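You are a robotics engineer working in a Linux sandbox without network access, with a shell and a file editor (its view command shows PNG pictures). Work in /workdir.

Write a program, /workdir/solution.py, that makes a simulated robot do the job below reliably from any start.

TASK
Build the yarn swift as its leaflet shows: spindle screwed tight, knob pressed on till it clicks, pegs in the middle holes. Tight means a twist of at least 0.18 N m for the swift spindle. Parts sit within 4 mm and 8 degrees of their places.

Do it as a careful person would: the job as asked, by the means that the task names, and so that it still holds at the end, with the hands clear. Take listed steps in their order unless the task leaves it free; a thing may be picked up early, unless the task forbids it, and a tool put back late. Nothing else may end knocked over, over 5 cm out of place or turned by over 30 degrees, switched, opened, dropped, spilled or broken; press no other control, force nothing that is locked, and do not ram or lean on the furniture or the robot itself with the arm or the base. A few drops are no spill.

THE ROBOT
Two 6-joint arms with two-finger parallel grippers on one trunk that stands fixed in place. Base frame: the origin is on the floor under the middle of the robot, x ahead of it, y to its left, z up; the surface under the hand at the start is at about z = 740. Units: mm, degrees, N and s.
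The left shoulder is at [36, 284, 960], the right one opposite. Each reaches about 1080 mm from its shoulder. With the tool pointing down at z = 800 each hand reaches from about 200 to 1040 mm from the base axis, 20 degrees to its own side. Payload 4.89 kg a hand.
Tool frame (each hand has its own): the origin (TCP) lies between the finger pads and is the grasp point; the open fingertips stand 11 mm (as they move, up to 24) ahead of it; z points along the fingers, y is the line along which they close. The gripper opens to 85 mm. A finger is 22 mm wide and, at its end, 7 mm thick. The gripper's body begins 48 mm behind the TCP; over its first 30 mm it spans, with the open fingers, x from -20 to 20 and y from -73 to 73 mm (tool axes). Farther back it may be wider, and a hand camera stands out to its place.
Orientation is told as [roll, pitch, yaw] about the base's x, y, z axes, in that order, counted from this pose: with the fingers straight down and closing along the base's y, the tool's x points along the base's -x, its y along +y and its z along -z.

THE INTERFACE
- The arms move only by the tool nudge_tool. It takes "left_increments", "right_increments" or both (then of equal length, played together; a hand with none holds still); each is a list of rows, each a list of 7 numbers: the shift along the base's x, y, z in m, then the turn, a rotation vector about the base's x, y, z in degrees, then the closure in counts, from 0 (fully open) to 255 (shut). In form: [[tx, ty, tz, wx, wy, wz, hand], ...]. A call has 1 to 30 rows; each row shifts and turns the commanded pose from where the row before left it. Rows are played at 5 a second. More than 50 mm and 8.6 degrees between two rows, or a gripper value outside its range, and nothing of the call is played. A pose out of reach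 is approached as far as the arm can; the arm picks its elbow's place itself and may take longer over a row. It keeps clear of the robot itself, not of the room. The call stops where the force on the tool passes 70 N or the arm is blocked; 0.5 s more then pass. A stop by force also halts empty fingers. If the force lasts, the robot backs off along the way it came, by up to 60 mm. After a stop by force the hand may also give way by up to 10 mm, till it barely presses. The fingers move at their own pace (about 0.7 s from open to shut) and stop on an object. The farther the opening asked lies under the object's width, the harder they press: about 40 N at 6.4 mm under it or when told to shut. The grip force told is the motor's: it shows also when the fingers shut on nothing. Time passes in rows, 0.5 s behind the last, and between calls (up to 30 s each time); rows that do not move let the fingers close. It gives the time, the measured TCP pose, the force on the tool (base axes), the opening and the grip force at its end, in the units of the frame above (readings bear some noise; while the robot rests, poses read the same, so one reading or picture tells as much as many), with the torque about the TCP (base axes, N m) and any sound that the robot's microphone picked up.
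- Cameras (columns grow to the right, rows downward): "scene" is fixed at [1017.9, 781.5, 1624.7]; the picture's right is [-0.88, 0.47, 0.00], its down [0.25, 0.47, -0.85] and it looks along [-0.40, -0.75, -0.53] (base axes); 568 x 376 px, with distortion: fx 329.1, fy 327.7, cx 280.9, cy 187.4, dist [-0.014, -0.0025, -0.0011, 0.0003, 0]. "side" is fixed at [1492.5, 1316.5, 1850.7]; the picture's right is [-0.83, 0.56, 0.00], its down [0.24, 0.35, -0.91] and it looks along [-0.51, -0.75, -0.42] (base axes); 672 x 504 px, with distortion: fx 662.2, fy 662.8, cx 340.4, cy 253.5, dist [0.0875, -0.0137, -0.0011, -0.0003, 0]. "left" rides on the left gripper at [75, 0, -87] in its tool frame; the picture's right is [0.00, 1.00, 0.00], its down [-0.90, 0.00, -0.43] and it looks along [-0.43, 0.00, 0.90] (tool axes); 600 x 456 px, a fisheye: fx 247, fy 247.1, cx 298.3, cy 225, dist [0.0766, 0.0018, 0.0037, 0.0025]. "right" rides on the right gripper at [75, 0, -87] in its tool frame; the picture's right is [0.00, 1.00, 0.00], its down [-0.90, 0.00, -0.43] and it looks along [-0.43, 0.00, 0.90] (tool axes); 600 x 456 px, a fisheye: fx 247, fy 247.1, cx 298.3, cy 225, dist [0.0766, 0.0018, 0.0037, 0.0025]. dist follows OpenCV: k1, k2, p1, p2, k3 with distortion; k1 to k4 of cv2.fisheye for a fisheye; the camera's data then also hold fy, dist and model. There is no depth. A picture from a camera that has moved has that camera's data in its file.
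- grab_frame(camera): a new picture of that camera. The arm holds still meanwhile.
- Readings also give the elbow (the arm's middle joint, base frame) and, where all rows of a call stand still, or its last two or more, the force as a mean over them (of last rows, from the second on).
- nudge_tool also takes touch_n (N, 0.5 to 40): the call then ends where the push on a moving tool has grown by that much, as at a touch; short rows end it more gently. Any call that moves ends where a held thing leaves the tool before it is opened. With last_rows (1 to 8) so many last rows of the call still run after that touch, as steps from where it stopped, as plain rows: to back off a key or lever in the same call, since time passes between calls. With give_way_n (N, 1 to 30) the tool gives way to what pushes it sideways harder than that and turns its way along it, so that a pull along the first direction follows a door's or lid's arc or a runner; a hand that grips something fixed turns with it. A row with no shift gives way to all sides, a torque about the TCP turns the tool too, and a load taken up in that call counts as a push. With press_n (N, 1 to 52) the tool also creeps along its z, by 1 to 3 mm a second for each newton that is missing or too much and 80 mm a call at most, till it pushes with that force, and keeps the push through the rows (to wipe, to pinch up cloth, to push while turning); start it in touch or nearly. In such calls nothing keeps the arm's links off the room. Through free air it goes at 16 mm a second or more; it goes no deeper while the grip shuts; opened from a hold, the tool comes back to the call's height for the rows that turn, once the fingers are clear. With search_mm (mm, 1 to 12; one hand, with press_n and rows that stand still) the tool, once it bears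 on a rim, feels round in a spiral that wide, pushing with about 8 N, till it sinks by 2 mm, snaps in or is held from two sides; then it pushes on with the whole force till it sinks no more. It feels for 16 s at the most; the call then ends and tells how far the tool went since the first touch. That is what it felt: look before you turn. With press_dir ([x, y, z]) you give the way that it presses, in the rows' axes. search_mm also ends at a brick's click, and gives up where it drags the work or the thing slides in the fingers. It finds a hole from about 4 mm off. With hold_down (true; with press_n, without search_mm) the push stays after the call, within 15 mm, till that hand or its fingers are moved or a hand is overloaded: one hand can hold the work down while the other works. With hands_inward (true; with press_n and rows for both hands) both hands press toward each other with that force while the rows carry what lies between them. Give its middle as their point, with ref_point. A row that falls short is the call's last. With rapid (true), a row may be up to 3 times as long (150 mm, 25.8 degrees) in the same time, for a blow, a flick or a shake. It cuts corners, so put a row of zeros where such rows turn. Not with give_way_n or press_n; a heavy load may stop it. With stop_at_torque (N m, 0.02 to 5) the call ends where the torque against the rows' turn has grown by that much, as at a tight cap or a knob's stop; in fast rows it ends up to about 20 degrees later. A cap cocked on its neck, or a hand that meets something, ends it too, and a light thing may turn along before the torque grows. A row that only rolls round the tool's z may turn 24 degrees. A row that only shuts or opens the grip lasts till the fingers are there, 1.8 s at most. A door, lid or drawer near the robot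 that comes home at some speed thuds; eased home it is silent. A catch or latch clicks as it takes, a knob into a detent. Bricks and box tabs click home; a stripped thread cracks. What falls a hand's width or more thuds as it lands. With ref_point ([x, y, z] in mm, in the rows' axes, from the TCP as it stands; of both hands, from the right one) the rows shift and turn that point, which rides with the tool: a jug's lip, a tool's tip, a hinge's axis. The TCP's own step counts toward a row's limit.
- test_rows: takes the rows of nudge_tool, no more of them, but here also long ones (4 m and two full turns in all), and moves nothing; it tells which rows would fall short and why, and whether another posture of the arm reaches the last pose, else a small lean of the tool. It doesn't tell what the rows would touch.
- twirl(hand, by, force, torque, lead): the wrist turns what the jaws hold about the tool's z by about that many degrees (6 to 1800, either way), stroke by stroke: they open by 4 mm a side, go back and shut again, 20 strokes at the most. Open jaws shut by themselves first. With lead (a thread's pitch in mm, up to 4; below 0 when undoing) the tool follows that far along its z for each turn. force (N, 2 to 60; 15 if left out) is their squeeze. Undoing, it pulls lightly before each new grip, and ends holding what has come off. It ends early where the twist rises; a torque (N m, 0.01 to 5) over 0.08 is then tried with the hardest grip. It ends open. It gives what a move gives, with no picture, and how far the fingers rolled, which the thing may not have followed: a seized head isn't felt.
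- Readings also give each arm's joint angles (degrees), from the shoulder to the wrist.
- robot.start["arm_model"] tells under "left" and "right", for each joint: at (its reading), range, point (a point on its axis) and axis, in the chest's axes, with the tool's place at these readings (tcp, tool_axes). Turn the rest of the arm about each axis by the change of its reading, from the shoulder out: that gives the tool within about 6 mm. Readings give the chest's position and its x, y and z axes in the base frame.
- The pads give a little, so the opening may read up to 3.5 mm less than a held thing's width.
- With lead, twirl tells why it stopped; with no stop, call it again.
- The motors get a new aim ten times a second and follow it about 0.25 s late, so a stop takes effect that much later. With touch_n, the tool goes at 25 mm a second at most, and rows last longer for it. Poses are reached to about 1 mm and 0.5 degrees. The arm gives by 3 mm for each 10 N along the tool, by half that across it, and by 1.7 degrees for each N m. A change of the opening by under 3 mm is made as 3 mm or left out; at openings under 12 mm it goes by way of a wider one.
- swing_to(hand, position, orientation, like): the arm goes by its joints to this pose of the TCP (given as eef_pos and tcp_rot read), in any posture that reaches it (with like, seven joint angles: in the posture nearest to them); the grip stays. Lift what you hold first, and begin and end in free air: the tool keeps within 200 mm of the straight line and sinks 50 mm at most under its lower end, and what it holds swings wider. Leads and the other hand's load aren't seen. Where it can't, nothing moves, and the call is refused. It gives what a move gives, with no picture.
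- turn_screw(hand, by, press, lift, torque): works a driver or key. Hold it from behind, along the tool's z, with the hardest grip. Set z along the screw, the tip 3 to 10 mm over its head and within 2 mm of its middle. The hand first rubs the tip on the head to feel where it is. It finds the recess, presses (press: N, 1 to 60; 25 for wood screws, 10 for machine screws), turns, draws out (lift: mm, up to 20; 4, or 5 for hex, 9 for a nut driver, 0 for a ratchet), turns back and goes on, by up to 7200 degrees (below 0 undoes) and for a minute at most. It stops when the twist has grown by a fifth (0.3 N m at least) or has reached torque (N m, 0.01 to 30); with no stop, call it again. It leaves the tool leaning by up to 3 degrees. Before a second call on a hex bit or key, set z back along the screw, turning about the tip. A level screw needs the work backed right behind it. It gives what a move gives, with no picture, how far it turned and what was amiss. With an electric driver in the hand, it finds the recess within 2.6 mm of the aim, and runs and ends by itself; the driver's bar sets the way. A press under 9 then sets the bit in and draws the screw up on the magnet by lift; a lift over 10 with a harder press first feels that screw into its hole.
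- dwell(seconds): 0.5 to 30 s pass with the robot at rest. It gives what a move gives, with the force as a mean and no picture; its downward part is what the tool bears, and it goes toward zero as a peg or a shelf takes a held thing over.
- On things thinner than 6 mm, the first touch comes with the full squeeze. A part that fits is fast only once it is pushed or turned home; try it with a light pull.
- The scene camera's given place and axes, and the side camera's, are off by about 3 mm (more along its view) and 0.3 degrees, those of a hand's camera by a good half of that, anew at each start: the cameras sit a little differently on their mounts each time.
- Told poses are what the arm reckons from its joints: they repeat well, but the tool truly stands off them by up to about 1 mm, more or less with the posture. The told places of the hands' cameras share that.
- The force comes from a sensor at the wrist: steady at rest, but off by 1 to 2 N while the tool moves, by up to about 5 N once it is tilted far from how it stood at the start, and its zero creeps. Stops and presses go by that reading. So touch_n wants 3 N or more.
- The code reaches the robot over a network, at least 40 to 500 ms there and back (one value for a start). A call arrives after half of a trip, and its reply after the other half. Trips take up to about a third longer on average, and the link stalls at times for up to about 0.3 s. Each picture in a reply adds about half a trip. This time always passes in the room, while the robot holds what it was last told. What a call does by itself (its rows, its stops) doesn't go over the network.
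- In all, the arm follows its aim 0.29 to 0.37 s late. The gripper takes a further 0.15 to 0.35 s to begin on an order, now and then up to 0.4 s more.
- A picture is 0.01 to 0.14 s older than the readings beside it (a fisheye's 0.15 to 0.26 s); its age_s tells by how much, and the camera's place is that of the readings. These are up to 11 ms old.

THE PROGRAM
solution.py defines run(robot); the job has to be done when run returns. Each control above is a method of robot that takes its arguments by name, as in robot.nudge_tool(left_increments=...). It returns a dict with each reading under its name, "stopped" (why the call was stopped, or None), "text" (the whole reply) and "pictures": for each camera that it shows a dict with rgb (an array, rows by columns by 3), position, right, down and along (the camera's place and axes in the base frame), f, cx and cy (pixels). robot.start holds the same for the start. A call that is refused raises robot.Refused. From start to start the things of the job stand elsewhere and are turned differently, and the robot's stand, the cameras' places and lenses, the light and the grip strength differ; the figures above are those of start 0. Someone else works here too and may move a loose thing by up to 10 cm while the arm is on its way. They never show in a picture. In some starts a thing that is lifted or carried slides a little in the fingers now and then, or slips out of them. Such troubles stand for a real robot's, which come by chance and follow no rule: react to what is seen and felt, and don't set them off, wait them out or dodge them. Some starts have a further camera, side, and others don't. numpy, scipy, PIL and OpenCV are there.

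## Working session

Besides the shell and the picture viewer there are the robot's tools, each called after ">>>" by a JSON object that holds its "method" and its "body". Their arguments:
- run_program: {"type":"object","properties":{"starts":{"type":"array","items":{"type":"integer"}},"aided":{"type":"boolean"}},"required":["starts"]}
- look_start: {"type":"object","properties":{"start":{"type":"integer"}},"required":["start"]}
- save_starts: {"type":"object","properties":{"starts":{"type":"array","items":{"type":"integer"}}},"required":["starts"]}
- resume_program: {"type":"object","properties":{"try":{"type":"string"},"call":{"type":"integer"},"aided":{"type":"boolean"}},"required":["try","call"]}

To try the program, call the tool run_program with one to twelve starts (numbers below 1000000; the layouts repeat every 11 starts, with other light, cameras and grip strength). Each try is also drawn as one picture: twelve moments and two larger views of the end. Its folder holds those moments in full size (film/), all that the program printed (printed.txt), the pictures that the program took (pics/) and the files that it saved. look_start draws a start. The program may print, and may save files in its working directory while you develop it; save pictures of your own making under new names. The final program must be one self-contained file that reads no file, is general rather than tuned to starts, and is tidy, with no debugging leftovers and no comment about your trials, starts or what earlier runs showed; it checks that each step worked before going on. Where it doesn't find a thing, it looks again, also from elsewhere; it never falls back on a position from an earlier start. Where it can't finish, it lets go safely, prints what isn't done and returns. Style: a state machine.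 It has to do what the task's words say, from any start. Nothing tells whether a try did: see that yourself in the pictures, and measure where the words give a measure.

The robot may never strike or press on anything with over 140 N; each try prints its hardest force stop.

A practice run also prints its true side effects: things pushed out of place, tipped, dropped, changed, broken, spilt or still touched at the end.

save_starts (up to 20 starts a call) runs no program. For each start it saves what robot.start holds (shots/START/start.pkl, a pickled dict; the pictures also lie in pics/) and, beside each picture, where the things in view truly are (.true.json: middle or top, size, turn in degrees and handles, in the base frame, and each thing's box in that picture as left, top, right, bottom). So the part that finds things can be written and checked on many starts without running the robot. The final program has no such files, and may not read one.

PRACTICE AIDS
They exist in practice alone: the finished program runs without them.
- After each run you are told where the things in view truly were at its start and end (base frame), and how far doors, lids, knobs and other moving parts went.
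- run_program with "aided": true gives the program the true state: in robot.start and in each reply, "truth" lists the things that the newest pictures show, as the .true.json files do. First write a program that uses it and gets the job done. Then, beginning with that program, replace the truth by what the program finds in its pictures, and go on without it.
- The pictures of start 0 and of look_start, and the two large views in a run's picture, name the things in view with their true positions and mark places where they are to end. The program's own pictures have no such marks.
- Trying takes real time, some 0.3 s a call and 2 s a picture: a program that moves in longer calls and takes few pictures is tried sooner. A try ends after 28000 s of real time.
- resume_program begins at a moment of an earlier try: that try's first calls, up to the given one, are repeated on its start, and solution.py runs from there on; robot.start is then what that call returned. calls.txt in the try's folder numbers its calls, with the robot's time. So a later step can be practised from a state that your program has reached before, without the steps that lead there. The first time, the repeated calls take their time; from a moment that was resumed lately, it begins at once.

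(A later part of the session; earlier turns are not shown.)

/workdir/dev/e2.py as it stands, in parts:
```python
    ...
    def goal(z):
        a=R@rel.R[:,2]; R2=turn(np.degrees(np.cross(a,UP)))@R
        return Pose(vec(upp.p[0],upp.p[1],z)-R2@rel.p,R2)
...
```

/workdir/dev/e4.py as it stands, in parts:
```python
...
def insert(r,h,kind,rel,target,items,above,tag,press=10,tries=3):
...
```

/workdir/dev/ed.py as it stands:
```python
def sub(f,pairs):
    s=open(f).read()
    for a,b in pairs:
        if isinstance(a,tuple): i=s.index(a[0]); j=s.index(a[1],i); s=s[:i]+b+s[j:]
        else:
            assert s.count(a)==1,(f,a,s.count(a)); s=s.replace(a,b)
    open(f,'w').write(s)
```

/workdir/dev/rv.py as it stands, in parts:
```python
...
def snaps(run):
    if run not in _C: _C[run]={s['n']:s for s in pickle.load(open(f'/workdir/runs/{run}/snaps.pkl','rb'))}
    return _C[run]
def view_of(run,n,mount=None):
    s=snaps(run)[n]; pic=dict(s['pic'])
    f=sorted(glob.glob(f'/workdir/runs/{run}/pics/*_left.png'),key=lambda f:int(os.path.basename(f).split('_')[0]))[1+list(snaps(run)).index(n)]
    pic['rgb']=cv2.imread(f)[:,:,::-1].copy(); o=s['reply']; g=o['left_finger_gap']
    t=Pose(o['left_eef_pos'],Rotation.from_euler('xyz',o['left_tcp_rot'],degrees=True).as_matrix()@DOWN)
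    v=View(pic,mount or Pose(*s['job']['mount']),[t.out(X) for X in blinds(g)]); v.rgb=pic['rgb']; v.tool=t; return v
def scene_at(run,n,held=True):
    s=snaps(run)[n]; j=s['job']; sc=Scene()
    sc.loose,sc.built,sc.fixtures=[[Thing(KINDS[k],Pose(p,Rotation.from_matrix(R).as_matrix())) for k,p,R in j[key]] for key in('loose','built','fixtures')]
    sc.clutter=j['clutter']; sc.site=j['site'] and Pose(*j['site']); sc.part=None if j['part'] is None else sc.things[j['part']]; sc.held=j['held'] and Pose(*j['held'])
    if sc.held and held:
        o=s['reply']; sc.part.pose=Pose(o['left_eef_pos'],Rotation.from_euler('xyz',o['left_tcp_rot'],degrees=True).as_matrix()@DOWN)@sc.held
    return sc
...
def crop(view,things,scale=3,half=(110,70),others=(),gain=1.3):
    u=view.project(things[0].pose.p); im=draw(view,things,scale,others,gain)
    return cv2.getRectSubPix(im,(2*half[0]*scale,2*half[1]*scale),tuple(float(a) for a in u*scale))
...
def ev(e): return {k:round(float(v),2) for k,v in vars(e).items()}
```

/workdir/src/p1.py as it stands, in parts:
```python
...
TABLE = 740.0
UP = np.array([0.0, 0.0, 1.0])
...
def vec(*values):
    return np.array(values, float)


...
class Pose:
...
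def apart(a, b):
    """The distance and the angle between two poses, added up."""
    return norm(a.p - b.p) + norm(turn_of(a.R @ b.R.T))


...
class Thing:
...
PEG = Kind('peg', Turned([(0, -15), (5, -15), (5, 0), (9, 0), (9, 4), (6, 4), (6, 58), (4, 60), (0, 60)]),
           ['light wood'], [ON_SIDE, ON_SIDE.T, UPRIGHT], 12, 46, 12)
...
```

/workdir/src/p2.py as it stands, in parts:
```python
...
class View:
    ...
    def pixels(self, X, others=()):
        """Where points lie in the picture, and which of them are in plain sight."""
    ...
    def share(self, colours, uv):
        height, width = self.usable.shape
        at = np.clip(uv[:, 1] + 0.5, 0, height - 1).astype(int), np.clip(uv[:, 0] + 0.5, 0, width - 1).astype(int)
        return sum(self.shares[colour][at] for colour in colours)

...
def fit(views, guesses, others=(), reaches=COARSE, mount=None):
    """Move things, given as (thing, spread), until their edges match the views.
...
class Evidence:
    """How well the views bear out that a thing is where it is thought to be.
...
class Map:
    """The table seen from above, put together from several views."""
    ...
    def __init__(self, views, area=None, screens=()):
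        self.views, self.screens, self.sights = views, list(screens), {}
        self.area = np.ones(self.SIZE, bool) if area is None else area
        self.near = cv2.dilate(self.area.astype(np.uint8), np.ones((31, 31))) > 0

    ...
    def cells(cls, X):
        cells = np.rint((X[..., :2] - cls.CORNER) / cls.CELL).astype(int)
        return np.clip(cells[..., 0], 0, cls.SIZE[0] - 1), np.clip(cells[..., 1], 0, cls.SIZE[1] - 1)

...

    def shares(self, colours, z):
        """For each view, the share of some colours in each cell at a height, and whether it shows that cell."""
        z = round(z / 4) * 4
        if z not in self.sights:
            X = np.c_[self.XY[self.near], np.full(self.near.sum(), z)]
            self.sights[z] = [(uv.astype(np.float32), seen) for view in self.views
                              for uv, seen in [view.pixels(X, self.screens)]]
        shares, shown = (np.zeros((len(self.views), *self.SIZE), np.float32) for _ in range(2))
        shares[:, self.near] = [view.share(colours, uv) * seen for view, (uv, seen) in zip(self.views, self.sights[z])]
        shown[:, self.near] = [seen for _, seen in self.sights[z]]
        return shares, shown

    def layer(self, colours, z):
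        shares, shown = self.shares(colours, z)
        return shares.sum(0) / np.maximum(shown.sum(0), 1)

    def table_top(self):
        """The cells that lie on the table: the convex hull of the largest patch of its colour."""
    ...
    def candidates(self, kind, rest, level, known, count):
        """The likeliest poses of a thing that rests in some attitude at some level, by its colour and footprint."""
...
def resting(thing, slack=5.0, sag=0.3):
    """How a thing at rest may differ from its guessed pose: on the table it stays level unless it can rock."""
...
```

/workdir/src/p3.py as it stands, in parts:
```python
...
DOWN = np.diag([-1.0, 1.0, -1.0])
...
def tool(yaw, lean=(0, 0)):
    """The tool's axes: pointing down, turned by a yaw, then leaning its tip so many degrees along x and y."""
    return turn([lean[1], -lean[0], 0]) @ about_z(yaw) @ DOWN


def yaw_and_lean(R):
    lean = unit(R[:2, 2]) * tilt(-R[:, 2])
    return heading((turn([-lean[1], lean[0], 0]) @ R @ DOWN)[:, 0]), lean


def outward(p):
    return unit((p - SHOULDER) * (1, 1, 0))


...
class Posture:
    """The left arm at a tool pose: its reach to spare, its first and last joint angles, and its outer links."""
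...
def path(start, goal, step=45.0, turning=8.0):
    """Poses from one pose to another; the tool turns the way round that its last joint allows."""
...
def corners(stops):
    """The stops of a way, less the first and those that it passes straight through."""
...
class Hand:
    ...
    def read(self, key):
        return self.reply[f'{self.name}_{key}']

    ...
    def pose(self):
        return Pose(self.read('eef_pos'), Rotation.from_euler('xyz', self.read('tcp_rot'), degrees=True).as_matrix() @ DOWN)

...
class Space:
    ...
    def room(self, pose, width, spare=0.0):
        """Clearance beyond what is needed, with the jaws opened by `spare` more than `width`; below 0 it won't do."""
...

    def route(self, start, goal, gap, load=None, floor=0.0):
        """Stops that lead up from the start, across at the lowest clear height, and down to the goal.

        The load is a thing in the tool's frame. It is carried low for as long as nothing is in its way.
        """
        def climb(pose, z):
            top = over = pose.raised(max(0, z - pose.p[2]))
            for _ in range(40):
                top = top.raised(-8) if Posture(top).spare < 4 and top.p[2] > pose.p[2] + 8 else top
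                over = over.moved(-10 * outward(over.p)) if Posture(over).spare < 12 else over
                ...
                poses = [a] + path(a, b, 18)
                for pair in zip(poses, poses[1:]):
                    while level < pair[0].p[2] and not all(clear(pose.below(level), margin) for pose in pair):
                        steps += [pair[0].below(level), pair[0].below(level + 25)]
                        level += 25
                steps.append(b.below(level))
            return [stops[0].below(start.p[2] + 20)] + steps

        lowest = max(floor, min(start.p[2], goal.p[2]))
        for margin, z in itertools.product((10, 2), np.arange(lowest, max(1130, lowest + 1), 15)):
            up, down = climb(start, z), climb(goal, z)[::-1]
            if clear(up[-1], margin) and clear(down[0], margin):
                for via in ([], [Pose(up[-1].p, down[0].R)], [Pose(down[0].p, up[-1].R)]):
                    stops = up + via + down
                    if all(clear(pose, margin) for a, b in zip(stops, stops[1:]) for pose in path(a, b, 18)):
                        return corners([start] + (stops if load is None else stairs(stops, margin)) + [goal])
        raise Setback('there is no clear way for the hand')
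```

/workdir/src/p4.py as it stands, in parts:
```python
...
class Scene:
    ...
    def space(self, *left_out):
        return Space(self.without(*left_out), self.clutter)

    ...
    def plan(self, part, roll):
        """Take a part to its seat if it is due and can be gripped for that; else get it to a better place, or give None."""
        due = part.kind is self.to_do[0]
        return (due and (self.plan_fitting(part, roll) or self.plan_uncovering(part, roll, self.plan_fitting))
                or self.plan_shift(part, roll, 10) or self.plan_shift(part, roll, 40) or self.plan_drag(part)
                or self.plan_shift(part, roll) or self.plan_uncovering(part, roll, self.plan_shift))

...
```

```bash
cd /workdir && cat dev/dbg.py dev/build.py dev/dry.py dev/rp.py; cat /tmp/t9.py
```

```text
# ---- development wrapper
import pickle, time, traceback
np.set_printoptions(precision=1, suppress=True, linewidth=200)
_L = open('log.txt', 'w')
_snaps = []
_DROPS, _SEED = {}, 0
#CONFIG
def log(*a):
    print(*a, file=_L, flush=True)
class _Proxy:
    def __init__(s, r):
        s.rng, s.dropped, s.entered, s.decided = np.random.default_rng(_SEED + int(abs(r.start['left_eef_pos'][0]) * 10)), [], 0, -1
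        s.r, s.start, s.Refused, s.n, s.truth, s.last, s.job, s.state = r, r.start, r.Refused, 0, [], r.start, None, ''
    def nudge_tool(s, **k):
        s.n += 1
        rows = k.get('left_increments', [])
        if s.state == 'carry' and len(rows) >= 7 and s.job.move.step and s.job.held is not None and rows[0][6] == 255 and s.decided != s.entered:
            s.decided = s.entered
            name = s.job.part.kind.name
            if s.rng.random() < _DROPS.get(name, 0) and s.dropped.count(name) < (2 if name in ('peg', 'roller') else 1):
                s.dropped.append(name)
                cut = int(s.rng.integers(3, len(rows) - 2)); c = 255 * (1 - (s.last['left_finger_gap'] + 12) / OPEN)
                s.r.nudge_tool(left_increments=rows[:cut] + [r[:6] + [c] for r in rows[cut:cut + 3]]); s.n += 1
                o = s.last = dict(s.r.nudge_tool(left_increments=[[0] * 6 + [255]] * 2)); o['stopped'] = 'TEST DROP'
                log(f"      TESTDROP #{s.n} {name} row {cut}/{len(rows)} at {(Pose(o['left_eef_pos'], s.job.hand.aim.R) @ s.job.held).p}")
                return o
        o = s.last = s.r.nudge_tool(**k)
        opts = {a: b for a, b in k.items() if 'increments' not in a and a != 'press_dir'}
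        extra = [l for l in o['text'].split('\n') if not l.startswith(('left_', 'right_', 'chest', 't:', 'left joints', 'right joints'))]
        tr = {x['name']: x['yaw'] for x in o.get('truth') or []}
        if s.state == 'screw' and 'swift spindle' in tr and 'upper swift foot' in tr: extra.append(f"rel {wrap(tr['swift spindle'] - tr['upper swift foot'])} foot {tr['upper swift foot']}")
        if opts or o['stopped'] or any('heard' in l for l in extra):
            log(f"      #{s.n} {o['t']} {opts} p {vec(*o['left_eef_pos'])} F {o['left_force']} M {o['left_moment']} gap {o['left_finger_gap']} | {' / '.join(e[:110] for e in extra)}")
        return o
    def grab_frame(s, **k):
        s.n += 1
        o = s.r.grab_frame(**k)
        s.truth = o.get('truth') or s.truth
        pic = o['pictures']['left']
        _snaps.append(dict(n=s.n, state=s.state, t=s.last['t'], pic={a: b for a, b in pic.items() if a != 'rgb'}, reply={a: b for a, b in s.last.items() if a.startswith('left')}, truth=s.truth, job=_state(s.job)))
        cv2.imwrite(f'v{s.n:04d}.png', np.asarray(pic['rgb'])[:, :, ::-1]) if _KEEP else None
        return o
_KEEP = False
def _state(j):
    d = lambda ts: [(t.kind.name, t.pose.p, t.pose.R) for t in ts]
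    P = lambda p: p and (p.p, p.R)
    sc = j.scene
    return dict(loose=d(sc.loose), built=d(sc.built), fixtures=d(sc.fixtures), site=P(sc.site), mount=P(j.hand.mount), held=P(j.held), clutter=sc.clutter.astype(np.float32),
                part=sc.things.index(j.part) if j.part in sc.things else None, twists=list(j.twists), screwed=j.screwed, presses=j.presses)
_KEY = {'lower foot': 'lower', 'upper foot': 'upper', 'lower arm': 'arm', 'upper arm': 'arm', 'peg block': 'block', 'peg': 'swift peg'}
def _err(t, truth):
    c = [x for x in truth if _KEY.get(t.kind.name, t.kind.name) in x['name']]
    if not c or t.kind is LEAFLET: return ''
    mid = t.pose.out((t.shape.skin.max(0) + t.shape.skin.min(0)) / 2)
    x = min(c, key=lambda x: norm(vec(*x['centre']) - mid) + (0 if t.kind.round else abs(wrap(t.pose.yaw - x['yaw'], 180))))
    return f"err {mid - x['centre']}" + (f" yaw {wrap(t.pose.yaw - x['yaw'], 180):.1f}" if not t.kind.round else '') + f" ttilt {x.get('tilt')}"
_refit = Scene.refit
def _refit2(self, views, thing, *a):
    before = thing.pose
    e = _refit(self, views, thing, *a)
    if thing is _J.part or not e.good and len(views) > 1 or a:
        log(f"      refit {thing.kind.name} {thing.pose.p} d {thing.pose.p - before.p} w {turn_of(thing.pose.R @ before.R.T)} shown {e.shown:.1f} col {e.colour:.2f} bare {e.bare:.2f} edges {e.edges:.2f} votes {e.votes} {'' if e.good else 'BAD'} {_err(thing, _J.robot.truth)}")
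    return e
Scene.refit = _refit2
_locate = Scene.locate_swift
def _locate2(self, views):
    before = [t.pose for t in self.built]
    ok = _locate(self, views)
    for i in {0, min(4, len(before) - 1) if len(before) > 4 else 0}:
        t = self.built[i]; e = Evidence(views, t, self.things)
        log(f"      swift {t.kind.name} {t.pose.p} yaw {t.pose.yaw:.1f} d {t.pose.p - before[i].p} w {turn_of(t.pose.R @ before[i].R.T)} edges {e.edges:.2f} {'' if ok else 'BAD'} {_err(t, _J.robot.truth)}")
    return ok
Scene.locate_swift = _locate2
_detect = Scene.detect
def _detect2(self, views):
    _detect(self, views); missing = self.missing
    log('      detect: missing', [k.name for k in missing], 'clutter', len(self.clutter), [(t.kind.name, t.pose.p.round().tolist(), round(tilt(t.pose.R[:, 2]))) for t in self.fixtures + self.loose])
    return missing
Scene.detect = _detect2
def _wrap(name):
    f = getattr(Job, name)
    def g(self):
        r = self.robot; r.state = name; r.entered += 1
        log(f"#{r.n} t={r.last['t']} {name} {self.part.kind.name if self.part else ''}")
        try:
            nxt = f(self)
        except Setback as e:
            log(f'   SETBACK #{r.n} in {name}: {e}'); raise
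        finally:
            pickle.dump(_snaps, open('snaps.pkl', 'wb'))
        if name in ('plan', 'inspect') and isinstance(self.move, Turning):
            log(f'      TURNING {self.move.angle:.1f} width {self.move.grip.width} at {self.move.grip.pose.p}')
        if name == 'plan' and isinstance(self.move, Move):
            m = self.move
            log(f"      {'FIT' if m.step else 'SHIFT'} {m.grip.source.p} -> {m.target.p} width {m.grip.width:.0f} spare {m.grip.spare} lean {tilt(-m.grip.pose.R[:, 2]):.0f} roll {Posture(m.grip.pose).roll:.0f}")
        if name == 'calibrate':
            log('      mount', np.round(self.hand.mount.p, 2).tolist(), np.round(turn_of(self.hand.mount.R), 2).tolist())
        if name == 'lower' and self.held:
            log('      high', (self.hand.pose @ self.held).p - self.move.target.p)
        if name == 'pick' and self.held:
            log('      gap', self.hand.gap, 'held', self.held.p)
        return nxt
    g.__name__ = name
    setattr(Job, name, g)
for _n in 'park survey look_closer calibrate choose examine plan drag pick carry align lower release count_in screw press_knob inspect turn_arms recover leave'.split():
    _wrap(_n)
def run(robot):
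    global _J
    p = _Proxy(robot); _J = p.job = Job(p)
    try:
        _J.run()
    except Exception:
        log(traceback.format_exc()); raise
    log('END', p.last['t'], p.n)
import sys,os
s=''.join(open(f'/workdir/src/p{i}.py').read() for i in range(1,6))
open('/workdir/dev/full.py','w').write(s)
for extra in sys.argv[1:]: s+='\n\n'+open(f'/workdir/dev/{extra}.py').read().replace('#CONFIG',os.environ.get('CONFIG',''))
open('/workdir/solution.py','w').write(s)
import sys,pickle,time,os,copy
sys.path.insert(0,'/workdir/dev')
exec(open('/workdir/dev/full.py').read())
np.set_printoptions(precision=1,suppress=True,linewidth=200)
KINDS={k.name:k for k in set(STEPS)|{BLOCK,LEAFLET}}
def load(f,mount=Pose()):
    pic,o=pickle.load(open(f,'rb'))
    t=Pose(o['left_eef_pos'],Rotation.from_euler('xyz',o['left_tcp_rot'],degrees=True).as_matrix()@DOWN); g=o['left_finger_gap']
    v=View(pic,mount,[t.out(X) for X in blinds(g)]); v.rgb=pic['rgb']; return v
def scene_of(n):
    f=f'/tmp/scene{n}.pkl'
    if not os.path.exists(f):
        sc=Scene(); t0=time.process_time(); sc.detect([load(f'/workdir/runs/017_start{n}/v{k}.pkl') for k in range(6)]); miss=sc.missing; print('detect',n,[k.name for k in miss],time.process_time()-t0)
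        pickle.dump(([(t.kind.name,t.pose.p,t.pose.R) for t in sc.loose],[(t.kind.name,t.pose.p,t.pose.R) for t in sc.fixtures],sc.clutter,sc.inland),open(f,'wb'))
    return pickle.load(open(f,'rb'))
class Fake:
    class Refused(Exception): pass
    def __init__(s):
        s.start={'left_eef_pos':[613,185,1084],'left_tcp_rot':[0,0,0],'left_finger_gap':85.3,'right_eef_pos':[684,-338,985],'right_tcp_rot':[0,0,0],'right_finger_gap':85.3,'text':'','stopped':None,'left_moment':[0,0,0]}
        s.last=dict(s.start); s.t=0; s.job=None; s.state=''; s.turned=0; s.worst=99; s.pics=0
    def nudge_tool(s,left_increments=None,right_increments=None,**o):
        name='left' if left_increments else 'right'; rows=left_increments or right_increments
        r=dict(s.last); p=vec(*r[name+'_eef_pos']); R=Rotation.from_euler('xyz',r[name+'_tcp_rot'],degrees=True).as_matrix()@DOWN
        r['stopped']=None; r['text']=''; job=s.job
        for row in rows:
            d,w=vec(*row[:3])*1000,vec(*row[3:6])
            if norm(d)>50 or (norm(w)>8.6 and not (norm(w)<=24 and norm(np.cross(unit(w),R[:,2]))<.02 and norm(d)<1)): print('   !!!! REFUSED',s.state,d,w); raise s.Refused('row')
            q0=Posture(Pose(p,R)).roll
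            p=p+d; R=turn(w)@R; s.t+=max(.2,norm(d)/25 if 'touch_n' in o else 0)
            if name=='left':
                q=Posture(Pose(p,R))
                if q.spare<0 or abs(q.roll-q0)>30: print('   !!!! reach',s.state,p,q.spare,q.roll,q0)
                if s.state=='screw' and 'press_n' in o: s.turned-=w[2]
                if job.scene.things and s.state not in('screw','press_knob','drag','turn_arms'):
                    sp=job.scene.space(job.part) if s.state in ('pick','carry','align','lower','release') else job.scene.space()
                    g=r['left_finger_gap']; c=min(sp.clearance(pads(g,fingertip(g)),Pose(p,R)),sp.clearance(gripper_body(g,fingertip(g)),Pose(p,R)))
                    if c<0 and not (s.state in('lower','release') and job.part.kind in(SPINDLE,WASHER)): print('   !!!! hit',s.state,p,round(c,1))
        s.t+=.9
        r[name+'_eef_pos']=list(p); r[name+'_tcp_rot']=list(Rotation.from_matrix(R@DOWN).as_euler('xyz',degrees=True))
        gap=85.3*(1-rows[-1][6]/255)
        if rows[-1][6]==255 and s.state in('pick','carry','align','lower','release','screw','turn_arms') and (s.last[name+'_finger_gap']>5): gap=SPINDLE.width if s.state=='screw' else job.move.grip.width
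        r[name+'_finger_gap']=gap
        if s.state=='drag' and 'touch_n' in o: r['stopped']='touch'
        if s.state=='drag' and 'press_n' in o:
            sh=sum(vec(*row[:3]) for row in rows)*1000*.8; b=job.part
            if norm(sh)>1:
                ends=sorted([b.pose.out([k*126,0,0]) for k in(-1,1)],key=lambda e:norm(e-SHOULDER)); far=b.pose.p+(ends[1]-b.pose.p)*.35
                new=ends[0]+sh; u=unit(far-new); b.pose=Pose(new+126*u,about_z(heading(u))@b.kind.rests[0])
        if s.state=='press_knob' and o.get('press_n',0)>30: r['text']='heard: snap'
        r['left_moment']=[0,0,max(0,(s.turned-1870)*.028) if s.state=='screw' else 0]
        if o.get('stop_at_torque',1)<.5 and s.turned>1870: s.turned=1875; r['stopped']='torque'; r['left_moment']=[0,0,.14]
        s.last=r; return r
class Good:
    def __init__(s,*a): s.good=True; s.edges=1; s.shown=1; s.bare=0; s.votes=1; s.colour=1
class V:
    def __init__(s,p): s.camera=s.told=p
def dry(n,verbose=True):
    data=scene_of(n); G=globals(); saved={k:G[k] for k in('fit','Evidence')}
    G['fit']=lambda *a,**k:None; G['Evidence']=Good
    robot=Fake(); job=robot.job=Job(robot)
    def detect(views):
        sc=job.scene
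        if sc.inland is None:
            sc.loose,sc.fixtures=[[Thing(KINDS[k],Pose(p,R)) for k,p,R in d] for d in data[:2]]; sc.clutter,sc.inland=data[2:]
        if job.part is not None and job.part not in sc.things: sc.loose.append(job.part)
        return []
    job.scene.detect=detect
    def look(): robot.t+=1.5; robot.pics+=1; return V(job.hand.pose)
    job.hand.look=look
    state=job.park; t0=time.process_time(); moves=0
    while state:
        robot.state=state.__name__; c0=time.process_time()
        try: state=state()
        except Setback as e:
            print('   SETBACK',robot.state,e); job.efforts+=5; state=job.recover if job.efforts<PATIENCE+3 else None
        dt=time.process_time()-c0; robot.t+=dt
        if robot.state=='choose' and not job.scene.built and verbose and job.scene.site: print(' site',job.scene.site.p[:2],round(job.scene.site.yaw),f'{dt:.1f}s')
        if robot.state=='plan':
            moves+=1; m=job.move
            if not isinstance(m,Move): print('  ',type(m).__name__,job.part and job.part.kind.name,job.part and job.part.pose.p[:2],m and m[1])
            elif verbose or not m.step:
                g=m.grip; there=m.target@g.source.inv()@g.pose
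                print(f"  {'fit  ' if m.step else 'shift'} {job.part.kind.name:10s}",g.source.p[:2],'->',m.target.p[:2],'spare',g.spare,'lean',round(tilt(-g.pose.R[:,2])),'roll',round(Posture(g.pose).roll),round(Posture(there).roll),'reach',round(Posture(g.pose).spare),round(Posture(there).spare),'room',round(job.scene.space(job.part).access(g.pose,g.width,g.spare,35),1),f'{dt:.1f}s')
    job.report(); print('start',n,'moves',moves,'time',round(robot.t),'pics',robot.pics,'cpu',round(time.process_time()-t0))
    G.update(saved); return job
if __name__=='__main__':
    for n in map(int,sys.argv[1:]): dry(n,len(sys.argv)<4)
exec(open('/workdir/dev/rv.py').read())
def replay(run, ns, drop_part=True):
    S=snaps(run); ns=[n for n in S if ns[0]<=n<=ns[1]]
    sc=scene_at(run,ns[0],False); vs=[view_of(run,n) for n in ns]
    sc.inland=np.zeros(Map.SIZE)
    if drop_part and sc.part in sc.loose: sc.loose.remove(sc.part)
    nb=len(sc.built); t0=time.process_time(); sc.detect(vs); miss=sc.missing
    print(run,ns,[S[n]['state'] for n in ns][0],'built',nb,'->',len(sc.built),'missing',[k.name for k in miss],f'{time.process_time()-t0:.0f}s','clutter',len(sc.clutter))
    for t in sc.loose: print('   ',t.kind.name,t.pose.p,'tilt',round(tilt(t.pose.R[:,2])),'usual',round(t.as_usual,2), 'way' if sc.site and sc.in_the_way(t) else '')
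    return sc,vs
exec(open('/workdir/dev/rp.py').read())
def show(m): return type(m).__name__, m and (m[0].pose.p,m[0].width,round(tilt(-m[0].pose.R[:,2])),m[1].p if isinstance(m,Move) else m[1],m[2:3]) if not isinstance(m,Drag) else m
S=snaps('025_start116'); o=S[716]['reply']; t=Pose(o['left_eef_pos'],Rotation.from_euler('xyz',o['left_tcp_rot'],degrees=True).as_matrix()@DOWN); q=Posture(t); print(t.p,yaw_and_lean(t.R),q.roll,q.spare,o['left_joint angles'])
for run,ns in [('025_start117',(538,556)),('025_start118',(768,786)),('025_start118',(586,604)),('025_start119',(463,481))]:
    sc,vs=replay(run,ns)
    print([ (x['centre'],x.get('tilt')) for x in snaps(run)[min(n for n in snaps(run) if n>=ns[0])]['truth'] if 'swift peg' in x['name']])
    for part in [t for t in sc.loose if t.kind is PEG and not sc.in_block(t)]:
        t0=time.process_time(); print('  PLAN',show(sc.plan(part,0)),f'{time.process_time()-t0:.1f}s')
```

```bash
cd /workdir && cat dev/rv.py dev/sm.py dev/f.sh dev/ed.py
```

```text
import sys,pickle,time,os,glob
sys.path.insert(0,'/workdir/dev'); import mont
exec(open('/workdir/dev/full.py').read())
np.set_printoptions(precision=1,suppress=True,linewidth=200)
KINDS={k.name:k for k in set(STEPS)|{BLOCK,LEAFLET}}
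_C={}
def snaps(run):
    if run not in _C: _C[run]={s['n']:s for s in pickle.load(open(f'/workdir/runs/{run}/snaps.pkl','rb'))}
    return _C[run]
def view_of(run,n,mount=None):
    s=snaps(run)[n]; pic=dict(s['pic'])
    f=sorted(glob.glob(f'/workdir/runs/{run}/pics/*_left.png'),key=lambda f:int(os.path.basename(f).split('_')[0]))[1+list(snaps(run)).index(n)]
    pic['rgb']=cv2.imread(f)[:,:,::-1].copy(); o=s['reply']; g=o['left_finger_gap']
    t=Pose(o['left_eef_pos'],Rotation.from_euler('xyz',o['left_tcp_rot'],degrees=True).as_matrix()@DOWN)
    v=View(pic,mount or Pose(*s['job']['mount']),[t.out(X) for X in blinds(g)]); v.rgb=pic['rgb']; v.tool=t; return v
def scene_at(run,n,held=True):
    s=snaps(run)[n]; j=s['job']; sc=Scene()
    sc.loose,sc.built,sc.fixtures=[[Thing(KINDS[k],Pose(p,Rotation.from_matrix(R).as_matrix())) for k,p,R in j[key]] for key in('loose','built','fixtures')]
    sc.clutter=j['clutter']; sc.site=j['site'] and Pose(*j['site']); sc.part=None if j['part'] is None else sc.things[j['part']]; sc.held=j['held'] and Pose(*j['held'])
    if sc.held and held:
        o=s['reply']; sc.part.pose=Pose(o['left_eef_pos'],Rotation.from_euler('xyz',o['left_tcp_rot'],degrees=True).as_matrix()@DOWN)@sc.held
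    return sc
def draw(view, things, scale=2, others=(), gain=1.3):
    im = cv2.resize(np.clip(np.asarray(view.rgb)[:, :, ::-1] * gain, 0, 255).astype(np.uint8), None, fx=scale, fy=scale, interpolation=cv2.INTER_CUBIC)
    for t in things:
        X,g,off,st=view.edges(t,[o for o in list(things)+list(others) if o is not t],2)
        if len(X):
          for u,ok in zip(view.project(X),(np.abs(off)<1.1)&(st>.15)): cv2.circle(im, tuple(int(round(a)) for a in ((u + .5) * scale - .5) * 16), 14, (0, 255, 255) if ok else (255,0,255), -1, cv2.LINE_AA, 4)
    return im
def crop(view,things,scale=3,half=(110,70),others=(),gain=1.3):
    u=view.project(things[0].pose.p); im=draw(view,things,scale,others,gain)
    return cv2.getRectSubPix(im,(2*half[0]*scale,2*half[1]*scale),tuple(float(a) for a in u*scale))
PAL=dict(table=(60,160,60),blue=(255,0,0),red=(0,0,255),grey=(230,230,230),brass=(0,255,255),black=(40,40,40)); PAL['light wood']=(120,190,240); PAL['dark wood']=(30,60,130)
def labels(v):
    im=sum(v.shares[k][...,None]*np.array(c) for k,c in PAL.items())+(1-sum(v.shares.values()))[...,None]*np.array((255,0,255))
    im[~v.usable]*=.4
    return im.astype(np.uint8)
def ev(e): return {k:round(float(v),2) for k,v in vars(e).items()}
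import sys,re,glob
for d in sorted(glob.glob(f'/workdir/runs/{sys.argv[1]}_*')):
    L=open(d+'/log.txt').read().split('\n'); print('==',d.split('/')[-1],L[-2][:60]); st=''; cnt=0; seen=set()
    for i,l in enumerate(L):
        if l.startswith('#'):
            if ' align ' in l and ' align ' in st: print('  realign',l)
            st=l; cnt=0
            if re.search(r' (drag|turn_arms|look_closer) ',l) and l.split()[2] not in seen: print('  ',l); seen.add(l.split()[2]) if 'closer' in l else 0
        elif 'SETBACK' in l:
            key=l.split(' in ',1)[1]
            if key not in seen or 'to be seen' not in l: print('  ',st,'|',l.strip()[:150])
            seen.add(key)
        elif 'SHIFT' in l or 'TURNING' in l or 'TESTDROP' in l: print('  ',st,l.strip())
        elif 'search_mm' in l: print('   search',st,re.findall(r'first touch: (\[.*?\])',l),l.split('|')[-1].split('/')[-1][-60:])
        elif 'Traceback' in l: print('\n'.join(L[i:]))
        elif l.strip().startswith('refit'):
            cnt+=1
            if cnt==6 and ' align ' in st: print('   multistart',st)
f () 
{ 
    awk -v a=$2 -v b=$3 '{ if (match($0,/#[0-9]+/)) {n=substr($0,RSTART+1,RLENGTH-1)+0}; if (n>=a && n<=b) print }' runs/$1/log.txt | cut -c1-${4:-230}
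}
def sub(f,pairs):
    s=open(f).read()
    for a,b in pairs:
        if isinstance(a,tuple): i=s.index(a[0]); j=s.index(a[1],i); s=s[:i]+b+s[j:]
        else:
            assert s.count(a)==1,(f,a,s.count(a)); s=s.replace(a,b)
    open(f,'w').write(s)
```

```bash
cd /workdir && cat > /tmp/e5.py <<'EOF'
import sys; sys.path.insert(0,'/workdir/dev')
from ed import sub
sub('/workdir/src/p3.py',[
('''    def route(self, start, goal, gap, load=None, floor=0.0):
''','''    def eased(self, pose, gap):
        """A pose itself, or the nearest one with room if it strains the arm."""
        if Posture(pose).spare >= 4:
            return pose
        yaw, lean = yaw_and_lean(pose.R)
        options = [Pose(pose.p - inward * outward(pose.p) + 5 * UP, tool(yaw + twist, part * lean))
                   for inward, twist, part in itertools.product((0, 10, 25, 50), (0, 10, -10), (1, 0.8, 0.5, 0))]
        return min((option for option in options if self.room(option, gap) > 0 and Posture(option).spare >= 8),
                   key=lambda option: apart(option, pose), default=pose)

    def route(self, start, goal, gap, load=None, floor=0.0):
'''),
('''        lowest = max(floor, min(start.p[2], goal.p[2]))
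''','''        first, lowest = self.eased(start, gap), max(floor, min(start.p[2], goal.p[2]))
'''),
('''            up, down = climb(start, z), climb(goal, z)[::-1]
''','''            up, down = climb(first, z), climb(goal, z)[::-1]
'''),
('''corners([start] + (stops if''','''corners([start, first] + (stops if'''),
])
EOF
python3 /tmp/e5.py && python3 dev/build.py && cat > /tmp/t10.py <<'EOF'
exec(open('/workdir/dev/rp.py').read())
S=snaps('025_start116'); o=S[716]['reply']; t=Pose(o['left_eef_pos'],Rotation.from_euler('xyz',o['left_tcp_rot'],degrees=True).as_matrix()@DOWN); q=Posture(t); print(t.p,yaw_and_lean(t.R),q.roll,q.spare)
sc=scene_at('025_start116',716)
for p in sc.space(sc.part).route(t,Pose((440,130,1060),tool(0)),40,None,900): print(p.p,yaw_and_lean(p.R),Posture(p).spare)
EOF
OMP_NUM_THREADS=1 python3 /tmp/t10.py; (OMP_NUM_THREADS=1 python3 dev/dry.py 0 1 2 3 4 5 > /tmp/dryA.txt 2>&1 & OMP_NUM_THREADS=1 python3 dev/dry.py 6 7 8 10 12 31 > /tmp/dryB.txt 2>&1; wait); cat /tmp/dryA.txt /tmp/dryB.txt
```

```text
[737.4  39.8 834. ] (-30.05565296255313, array([-26.8,  15.7])) -7.804335574391103 0.36603389438585054
[728.7  44.7 839. ] (-30.055652962553136, array([-26.8,  15.7])) 9.51668601980623
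[728.7  44.7 868. ] (-30.055652962553136, array([-26.8,  15.7])) 4.081815079203125
[711.2  54.5 900. ] (-30.055652962553136, array([-26.8,  15.7])) 16.572994308608145
[ 440.  130. 1060.] (0.0, array([0., 0.])) 321.28047007568813
   Drag upper arm [1051.3  -76.6] [-70.2  26.3   0. ]
  shift upper arm  [1030.3  -50.2] -> [860. -48.] spare 16 lean 42 roll 116 117 reach 18 186 room 14.0 0.3s
The yarn swift is built.
start 0 moves 17 time 866 pics 103 cpu 20
  shift spindle    [ 452.8 -141.2] -> [ 428. -144.] spare 16 lean 0 roll -60 -57 reach 243 245 room 14.0 0.7s
   Drag upper arm [1030.3   47.5] [-72.8  18.2   0. ]
  shift upper arm  [1013.9   60.7] -> [872.  48.] spare 16 lean 42 roll 94 81 reach 10 100 room 14.0 0.5s
The yarn swift is built.
start 1 moves 18 time 895 pics 108 cpu 21
  shift roller     [651.8 -63.7] -> [ 620. -108.] spare 16 lean 0 roll -1 3 reach 160 155 room 14.0 1.1s
  shift upper arm  [964.  -19.1] -> [908.   0.] spare 16 lean 42 roll 90 89 reach 11 70 room 14.0 0.3s
The yarn swift is built.
start 2 moves 17 time 847 pics 100 cpu 23
  shift upper arm  [991.5  27. ] -> [908.  48.] spare 16 lean 42 roll 92 77 reach 11 43 room 14.0 0.4s
The yarn swift is built.
start 3 moves 16 time 831 pics 95 cpu 20
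  shift spindle    [410.2 -92. ] -> [416. -60.] spare 16 lean 25 roll -61 4 reach 388 436 room 12.9 2.2s
  shift upper arm  [978.4  -2.8] -> [848.  72.] spare 16 lean 42 roll 100 93 reach 15 158 room 14.0 0.4s
The yarn swift is built.
start 4 moves 16 time 825 pics 95 cpu 21
  shift spindle    [ 469.5 -166. ] -> [ 452. -180.] spare 16 lean 0 roll -74 -72 reach 212 208 room 14.0 0.7s
The yarn swift is built.
start 5 moves 16 time 805 pics 95 cpu 19
  shift roller     [ 574.8 -160.6] -> [ 536. -240.] spare 16 lean 0 roll -7 0 reach 149 111 room 14.0 1.3s
   Drag upper arm [1054.4  -53.5] [-70.8  24.7   0. ]
  shift upper arm  [1034.6  -29.4] -> [812. -48.] spare 16 lean 42 roll 112 101 reach 12 183 room 14.0 0.3s
The yarn swift is built.
start 6 moves 18 time 888 pics 108 cpu 23
  shift roller     [681.7 -50.6] -> [ 548. -132.] spare 16 lean 0 roll -3 8 reach 145 188 room 14.0 1.4s
  shift roller     [608.1 -90.3] -> [ 548. -204.] spare 16 lean 0 roll 3 12 reach 176 132 room 13.8 1.5s
  shift spindle    [ 658.  -230.7] -> [ 680. -180.] spare 16 lean 0 roll -2 -95 reach 42 63 room 14.0 1.4s
   Drag upper arm [ 962.3 -131.9] [-68.   31.6   0. ]
The yarn swift is built.
start 7 moves 19 time 984 pics 113 cpu 28
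  shift spindle    [ 368.6 -142.5] -> [ 356. -144.] spare 16 lean 0 roll -60 -28 reach 287 282 room 13.7 0.7s
   Drag upper arm [977.9  41.9] [-72.3  19.8   0. ]
The yarn swift is built.
start 8 moves 17 time 870 pics 103 cpu 21
   Drag upper arm [1005.4   72.2] [-73.   17.2   0. ]
The yarn swift is built.
start 10 moves 16 time 846 pics 98 cpu 20
  shift spindle    [ 446.1 -135.4] -> [ 428. -156.] spare 16 lean 0 roll -58 -55 reach 251 237 room 14.0 0.7s
   Drag upper arm [1022.9   53.4] [-72.8  17.9   0. ]
  shift upper arm  [1006.6   66.3] -> [860.  48.] spare 16 lean 42 roll 97 85 reach 8 109 room 14.0 0.4s
The yarn swift is built.
start 12 moves 18 time 886 pics 108 cpu 21
  shift spindle    [ 561.3 -163.5] -> [ 560. -168.] spare 16 lean 0 roll -67 -126 reach 157 159 room 14.0 0.7s
   Drag upper arm [972.   14.2] [-71.8  21.7   0. ]
The yarn swift is built.
start 31 moves 17 time 862 pics 103 cpu 20
```

```bash
cd /workdir && cat > /tmp/t11.py <<'EOF'
exec(open('/workdir/dev/rp.py').read())
run='025_start117'; S=snaps(run); ns=[n for n in S if 538<=n<=556]
sc=scene_at(run,ns[0],False); vs=[view_of(run,n) for n in ns]
if sc.part in sc.loose: sc.loose.remove(sc.part)
print([ (x['centre'],x.get('tilt')) for x in S[ns[0]]['truth'] if 'swift peg' in x['name']])
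top=Map(vs).table_top(); plan=Map(vs,top,sc.things)
for rest in PEG.rests:
    c=plan.candidates(PEG,rest,TABLE,sc.things,6)
    for p in c:
        t=Thing(PEG,p); fit(vs,[(t,resting(t))],sc.things); print(round(rest[2,2]),p.p,t.pose.p,ev(Evidence(vs,t,sc.things)))
t=Thing(PEG,Pose((552,-69,755))); print(ev(Evidence(vs,t,sc.things))); fit(vs,[(t,resting(t))],sc.things); print(t.pose.p,ev(Evidence(vs,t,sc.things)))
ims=[crop(v,[t],3,(50,50),sc.things) for v in vs]
cv2.imwrite('/tmp/a.png',np.vstack([np.hstack(ims[:3]),np.hstack(ims[3:6])]))
L=plan.layer(PEG.colours,777); i,j=Map.cells(vec(552,-69,0)); print(np.round(L[i-8:i+9,j-8:j+9]*9).astype(int))
EOF
OMP_NUM_THREADS=1 python3 /tmp/t11.py
```

```text
[([690.0, 49.0, 822.0], 0), ([552.0, -69.0, 778.0], 0), ([460.0, -192.0, 788.0], 0), ([465.0, -237.0, 788.0], 0)]
1 [ 456.1 -302.   755. ] [ 455.7 -309.2  755. ] {'shown': 0.53, 'colour': 0.21, 'bare': 0.57, 'edges': 0.06, 'votes': -38.0, 'good': 0.0}
1 [ 444.1 -194.   755. ] [ 449.1 -193.6  755. ] {'shown': 0.5, 'colour': 0.79, 'bare': 0.0, 'edges': 0.15, 'votes': 11.0, 'good': 0.0}
1 [436.1 -96.  755. ] [434.  -89.4 755. ] {'shown': 1.58, 'colour': 0.34, 'bare': 0.41, 'edges': 0.2, 'votes': -99.0, 'good': 0.0}
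1 [ 466.1 -270.   755. ] [ 464.6 -269.   755. ] {'shown': 0.53, 'colour': 0.66, 'bare': 0.0, 'edges': 0.11, 'votes': -36.0, 'good': 0.0}
1 [ 474.1 -218.   755. ] [ 463.4 -223.7  755. ] {'shown': 1.06, 'colour': 0.58, 'bare': 0.01, 'edges': 0.3, 'votes': -23.0, 'good': 0.0}
1 [462.1 -92.  755. ] [459.  -94.8 755. ] {'shown': 1.58, 'colour': 0.52, 'bare': 0.04, 'edges': 0.28, 'votes': -59.0, 'good': 0.0}
{'shown': 3.03, 'colour': 0.5, 'bare': 0.0, 'edges': 0.55, 'votes': 102.0, 'good': 1.0}
[551.1 -70.7 755.1] {'shown': 3.0, 'colour': 0.56, 'bare': 0.0, 'edges': 0.88, 'votes': 256.0, 'good': 1.0}
[[0 0 0 0 0 0 0 0 0 0 1 3 3 3 3 0 0]
 [0 2 2 2 2 0 0 0 1 2 5 5 4 3 3 0 0]
 [0 2 2 2 2 2 1 2 2 3 5 5 5 3 3 2 0]
 [1 2 2 2 2 2 3 3 3 5 5 4 4 3 2 0 0]
 [0 2 2 2 2 2 3 3 3 5 4 3 3 3 2 0 0]
 [0 2 2 2 2 3 4 4 4 4 5 4 3 1 0 0 0]
 [0 1 1 2 3 5 5 5 4 4 4 3 3 1 0 0 0]
 [0 0 1 2 5 5 5 5 5 4 1 0 0 0 0 0 0]
 [0 0 2 1 4 5 5 5 4 3 1 0 0 0 0 0 0]
 [0 0 3 3 3 4 5 5 3 2 2 0 0 0 0 0 0]
 [0 2 4 3 3 3 3 4 3 2 2 1 1 1 0 0 0]
 [3 3 3 3 2 2 1 2 3 2 2 2 2 1 0 0 0]
 [3 3 3 3 2 1 0 1 2 2 2 2 2 3 0 0 0]
 [3 3 3 2 0 0 1 0 1 2 2 2 2 3 3 2 0]
 [3 2 2 1 0 0 0 0 0 2 3 3 3 4 4 4 1]
 [3 2 0 0 0 0 0 0 0 1 2 3 2 4 4 3 1]
 [3 1 0 0 0 0 0 0 0 0 0 2 2 3 4 4 3]]
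```

View /tmp/a.png

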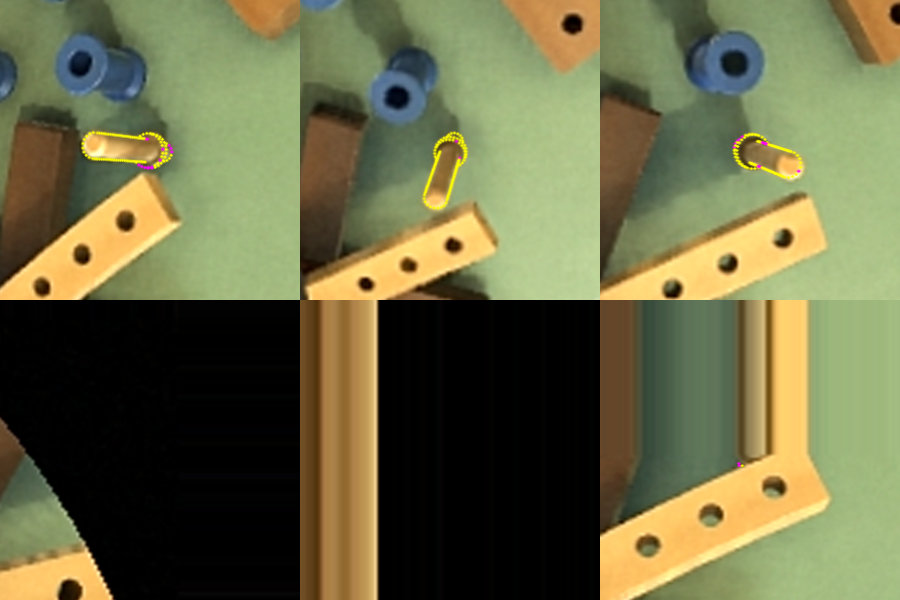

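```bash
cd /workdir && cat > /tmp/e6.py <<'EOF'
import sys; sys.path.insert(0,'/workdir/dev')
from ed import sub
sub('/workdir/src/p2.py',[
(('    def shares(self, colours, z):','    def layer(self'),'''    def shares(self, colours, z):
        """For each view, the share of some colours in each cell at a height, and whether it shows that cell.

        A view tells nothing of a cell that has a screen in front of it, or one of the same colour behind it.
        """
        X, alike = np.c_[self.XY[self.near], np.full(self.near.sum(), z)], []
        shares, shown = (np.zeros((len(self.views), *self.SIZE), np.float32) for _ in range(2))
        alike = [thing for thing in self.screens if set(thing.kind.colours) & set(colours)]
        for i, view in enumerate(self.views):
            (uv, seen), eye = view.pixels(X, self.screens), view.camera.p
            seen[seen] = view.pixels(eye + (X[seen] - eye) * (eye[2] - TABLE) / (eye[2] - z), alike)[1]
            shares[i, self.near], shown[i, self.near] = view.share(colours, uv) * seen, seen
        return shares, shown

'''),
("        X, alike = np.c_[self.XY[self.near], np.full(self.near.sum(), z)], []\n","        X = np.c_[self.XY[self.near], np.full(self.near.sum(), z)]\n"),
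("self.views, self.screens, self.sights = views, list(screens), {}","self.views, self.screens = views, list(screens)"),
])
EOF
cp src/p2.py /tmp/p2_before.py; python3 /tmp/e6.py && python3 dev/build.py && OMP_NUM_THREADS=1 python3 /tmp/t11.py | head -12;  OMP_NUM_THREADS=1 python3 /tmp/t9.py
```

```text
[([690.0, 49.0, 822.0], 0), ([552.0, -69.0, 778.0], 0), ([460.0, -192.0, 788.0], 0), ([465.0, -237.0, 788.0], 0)]
0 [552.9 -74.7 748.7] [551.1 -72.3 750.8] {'shown': 2.18, 'colour': 0.33, 'bare': 0.25, 'edges': 0.39, 'votes': -14.0, 'good': 0.0}
1 [546.1 -68.  755. ] [551.1 -70.7 755.1] {'shown': 3.0, 'colour': 0.55, 'bare': 0.0, 'edges': 0.88, 'votes': 252.0, 'good': 1.0}
1 [ 256.1 -286.   755. ] [ 247.6 -290.   755. ] {'shown': 0.64, 'colour': 0.38, 'bare': 0.0, 'edges': 0.08, 'votes': -39.0, 'good': 0.0}
{'shown': 3.03, 'colour': 0.5, 'bare': 0.0, 'edges': 0.55, 'votes': 102.0, 'good': 1.0}
[551.1 -70.7 755.1] {'shown': 3.0, 'colour': 0.56, 'bare': 0.0, 'edges': 0.88, 'votes': 256.0, 'good': 1.0}
[[0 0 1 0 0 0 0 0 0 1 1 3 3 3 1 0 0]
 [0 2 2 2 2 2 0 0 1 2 5 5 4 4 2 0 0]
 [2 2 2 2 2 2 1 2 2 3 5 5 5 4 3 2 0]
 [1 2 2 2 2 2 3 2 3 5 5 4 4 4 2 0 0]
 [1 2 2 2 2 2 3 3 3 5 5 3 3 3 0 0 0]
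 [0 2 2 2 2 3 4 4 4 4 5 4 3 2 0 0 0]
[737.4  39.8 834. ] (-30.05565296255313, array([-26.8,  15.7])) -7.804335574391103 0.36603389438585054 [20.9, 79.4, 0.0, 2.6, 51.2, 94.9, -7.8]
025_start117 [541, 544, 547, 550, 553, 556] survey built 8 -> 8 missing [] 15s clutter 960
    peg [ 458.7 -191.9  766.5] tilt 0 usual -0.0 
    peg [ 462.8 -236.9  766.6] tilt 0 usual 0.0 
    roller [ 612.2 -173.7  762.6] tilt 0 usual 1.0 
    roller [ 546.9 -193.4  762.7] tilt 0 usual 1.0 
    roller [ 546.8 -120.1  762.7] tilt 0 usual 1.0 
    roller [ 380.7 -132.9  762.7] tilt 0 usual 1.0 
    peg [551.1 -70.7 755.1] tilt 0 usual -0.0 way
[([690.0, 49.0, 822.0], 0), ([552.0, -69.0, 778.0], 0), ([460.0, -192.0, 788.0], 0), ([465.0, -237.0, 788.0], 0)]
  PLAN ('Move', (array([551.1, -70.7, 813.6]), 12, 0, array([ 679.5, -132.1,  800. ]), (True,))) 1.1s
025_start118 [771, 774, 777, 780, 783, 786] survey built 9 -> 10 missing [] 18s clutter 914
    roller [561.8  28.6 762.4] tilt 0 usual 1.0 
    roller [361.6  16.3 762.3] tilt 0 usual 1.0 
    roller [559.8 132.8 762.5] tilt 0 usual 1.0 
    roller [495.3 137.2 762.6] tilt 0 usual 1.0 
    peg [654.3  61.3 749.9] tilt 64 usual -0.9 
[([673.0, 51.0, 760.0], 65), ([652.0, 76.0, 822.0], 0), ([713.0, 186.0, 822.0], 0), ([764.0, 13.0, 822.0], 0)]
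  PLAN ('Move', (array([694.9,  38. , 793.5]), np.float64(12.0), 0, array([548., -36., 749.]), (False,))) 0.8s
025_start118 [589, 592, 595, 598, 601, 604] survey built 7 -> 7 missing [] 19s clutter 794
    peg [458.5 -14.6 766.2] tilt 0 usual 0.0 
    peg [455.  -59.9 766.2] tilt 0 usual 0.0 
    peg [ 450.8 -104.5  766.2] tilt 0 usual 0.0 
    roller [495.7 135.7 762.6] tilt 0 usual 1.0 
    roller [560.3 131.6 762.6] tilt 0 usual 1.0 
    roller [562.7  27.7 762.3] tilt 0 usual 1.0 
    roller [362.1  15.5 762.4] tilt 0 usual 1.0 
    peg [655.5  60.  749.9] tilt 62 usual -0.89 
[([673.0, 50.0, 761.0], 64), ([458.0, -14.0, 788.0], 0), ([454.0, -59.0, 788.0], 0), ([450.0, -104.0, 788.0], 0)]
  PLAN ('Move', (array([695.2,  36.5, 794.9]), np.float64(12.0), 0, array([560., -36., 749.]), (False,))) 0.7s
025_start119 [466, 469, 472, 475, 478, 481] survey built 7 -> 7 missing [] 23s clutter 960
    peg [443.1 -83.7 766.6] tilt 0 usual -0.0 
    peg [454.7  50.9 766.6] tilt 0 usual -0.0 
    peg [447.  -38.7 766.6] tilt 0 usual -0.0 
    roller [367.2  -3.5 762.7] tilt 0 usual 1.0 
    roller [ 335.9 -210.3  762.5] tilt 0 usual 1.0 
    roller [474.8 126.5 762.9] tilt 0 usual 1.0 
    roller [329.5  69.3 762.9] tilt 0 usual 1.0 
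    peg [549.9 -61.5 767.7] tilt 91 usual -1.0 
[([454.0, 51.0, 788.0], 0), ([568.0, -75.0, 766.0], 90), ([447.0, -39.0, 788.0], 0), ([443.0, -84.0, 788.0], 0)]
  PLAN ('Turning', (array([673.4, -23.5, 811.6]), np.float64(28.000000000000036), 0, -22, ())) 2.5s
```

```bash
cd /workdir && rm -rf src_026 && cp -r src src_026 && python3 dev/build.py dbg
```

```text
(no output)
```

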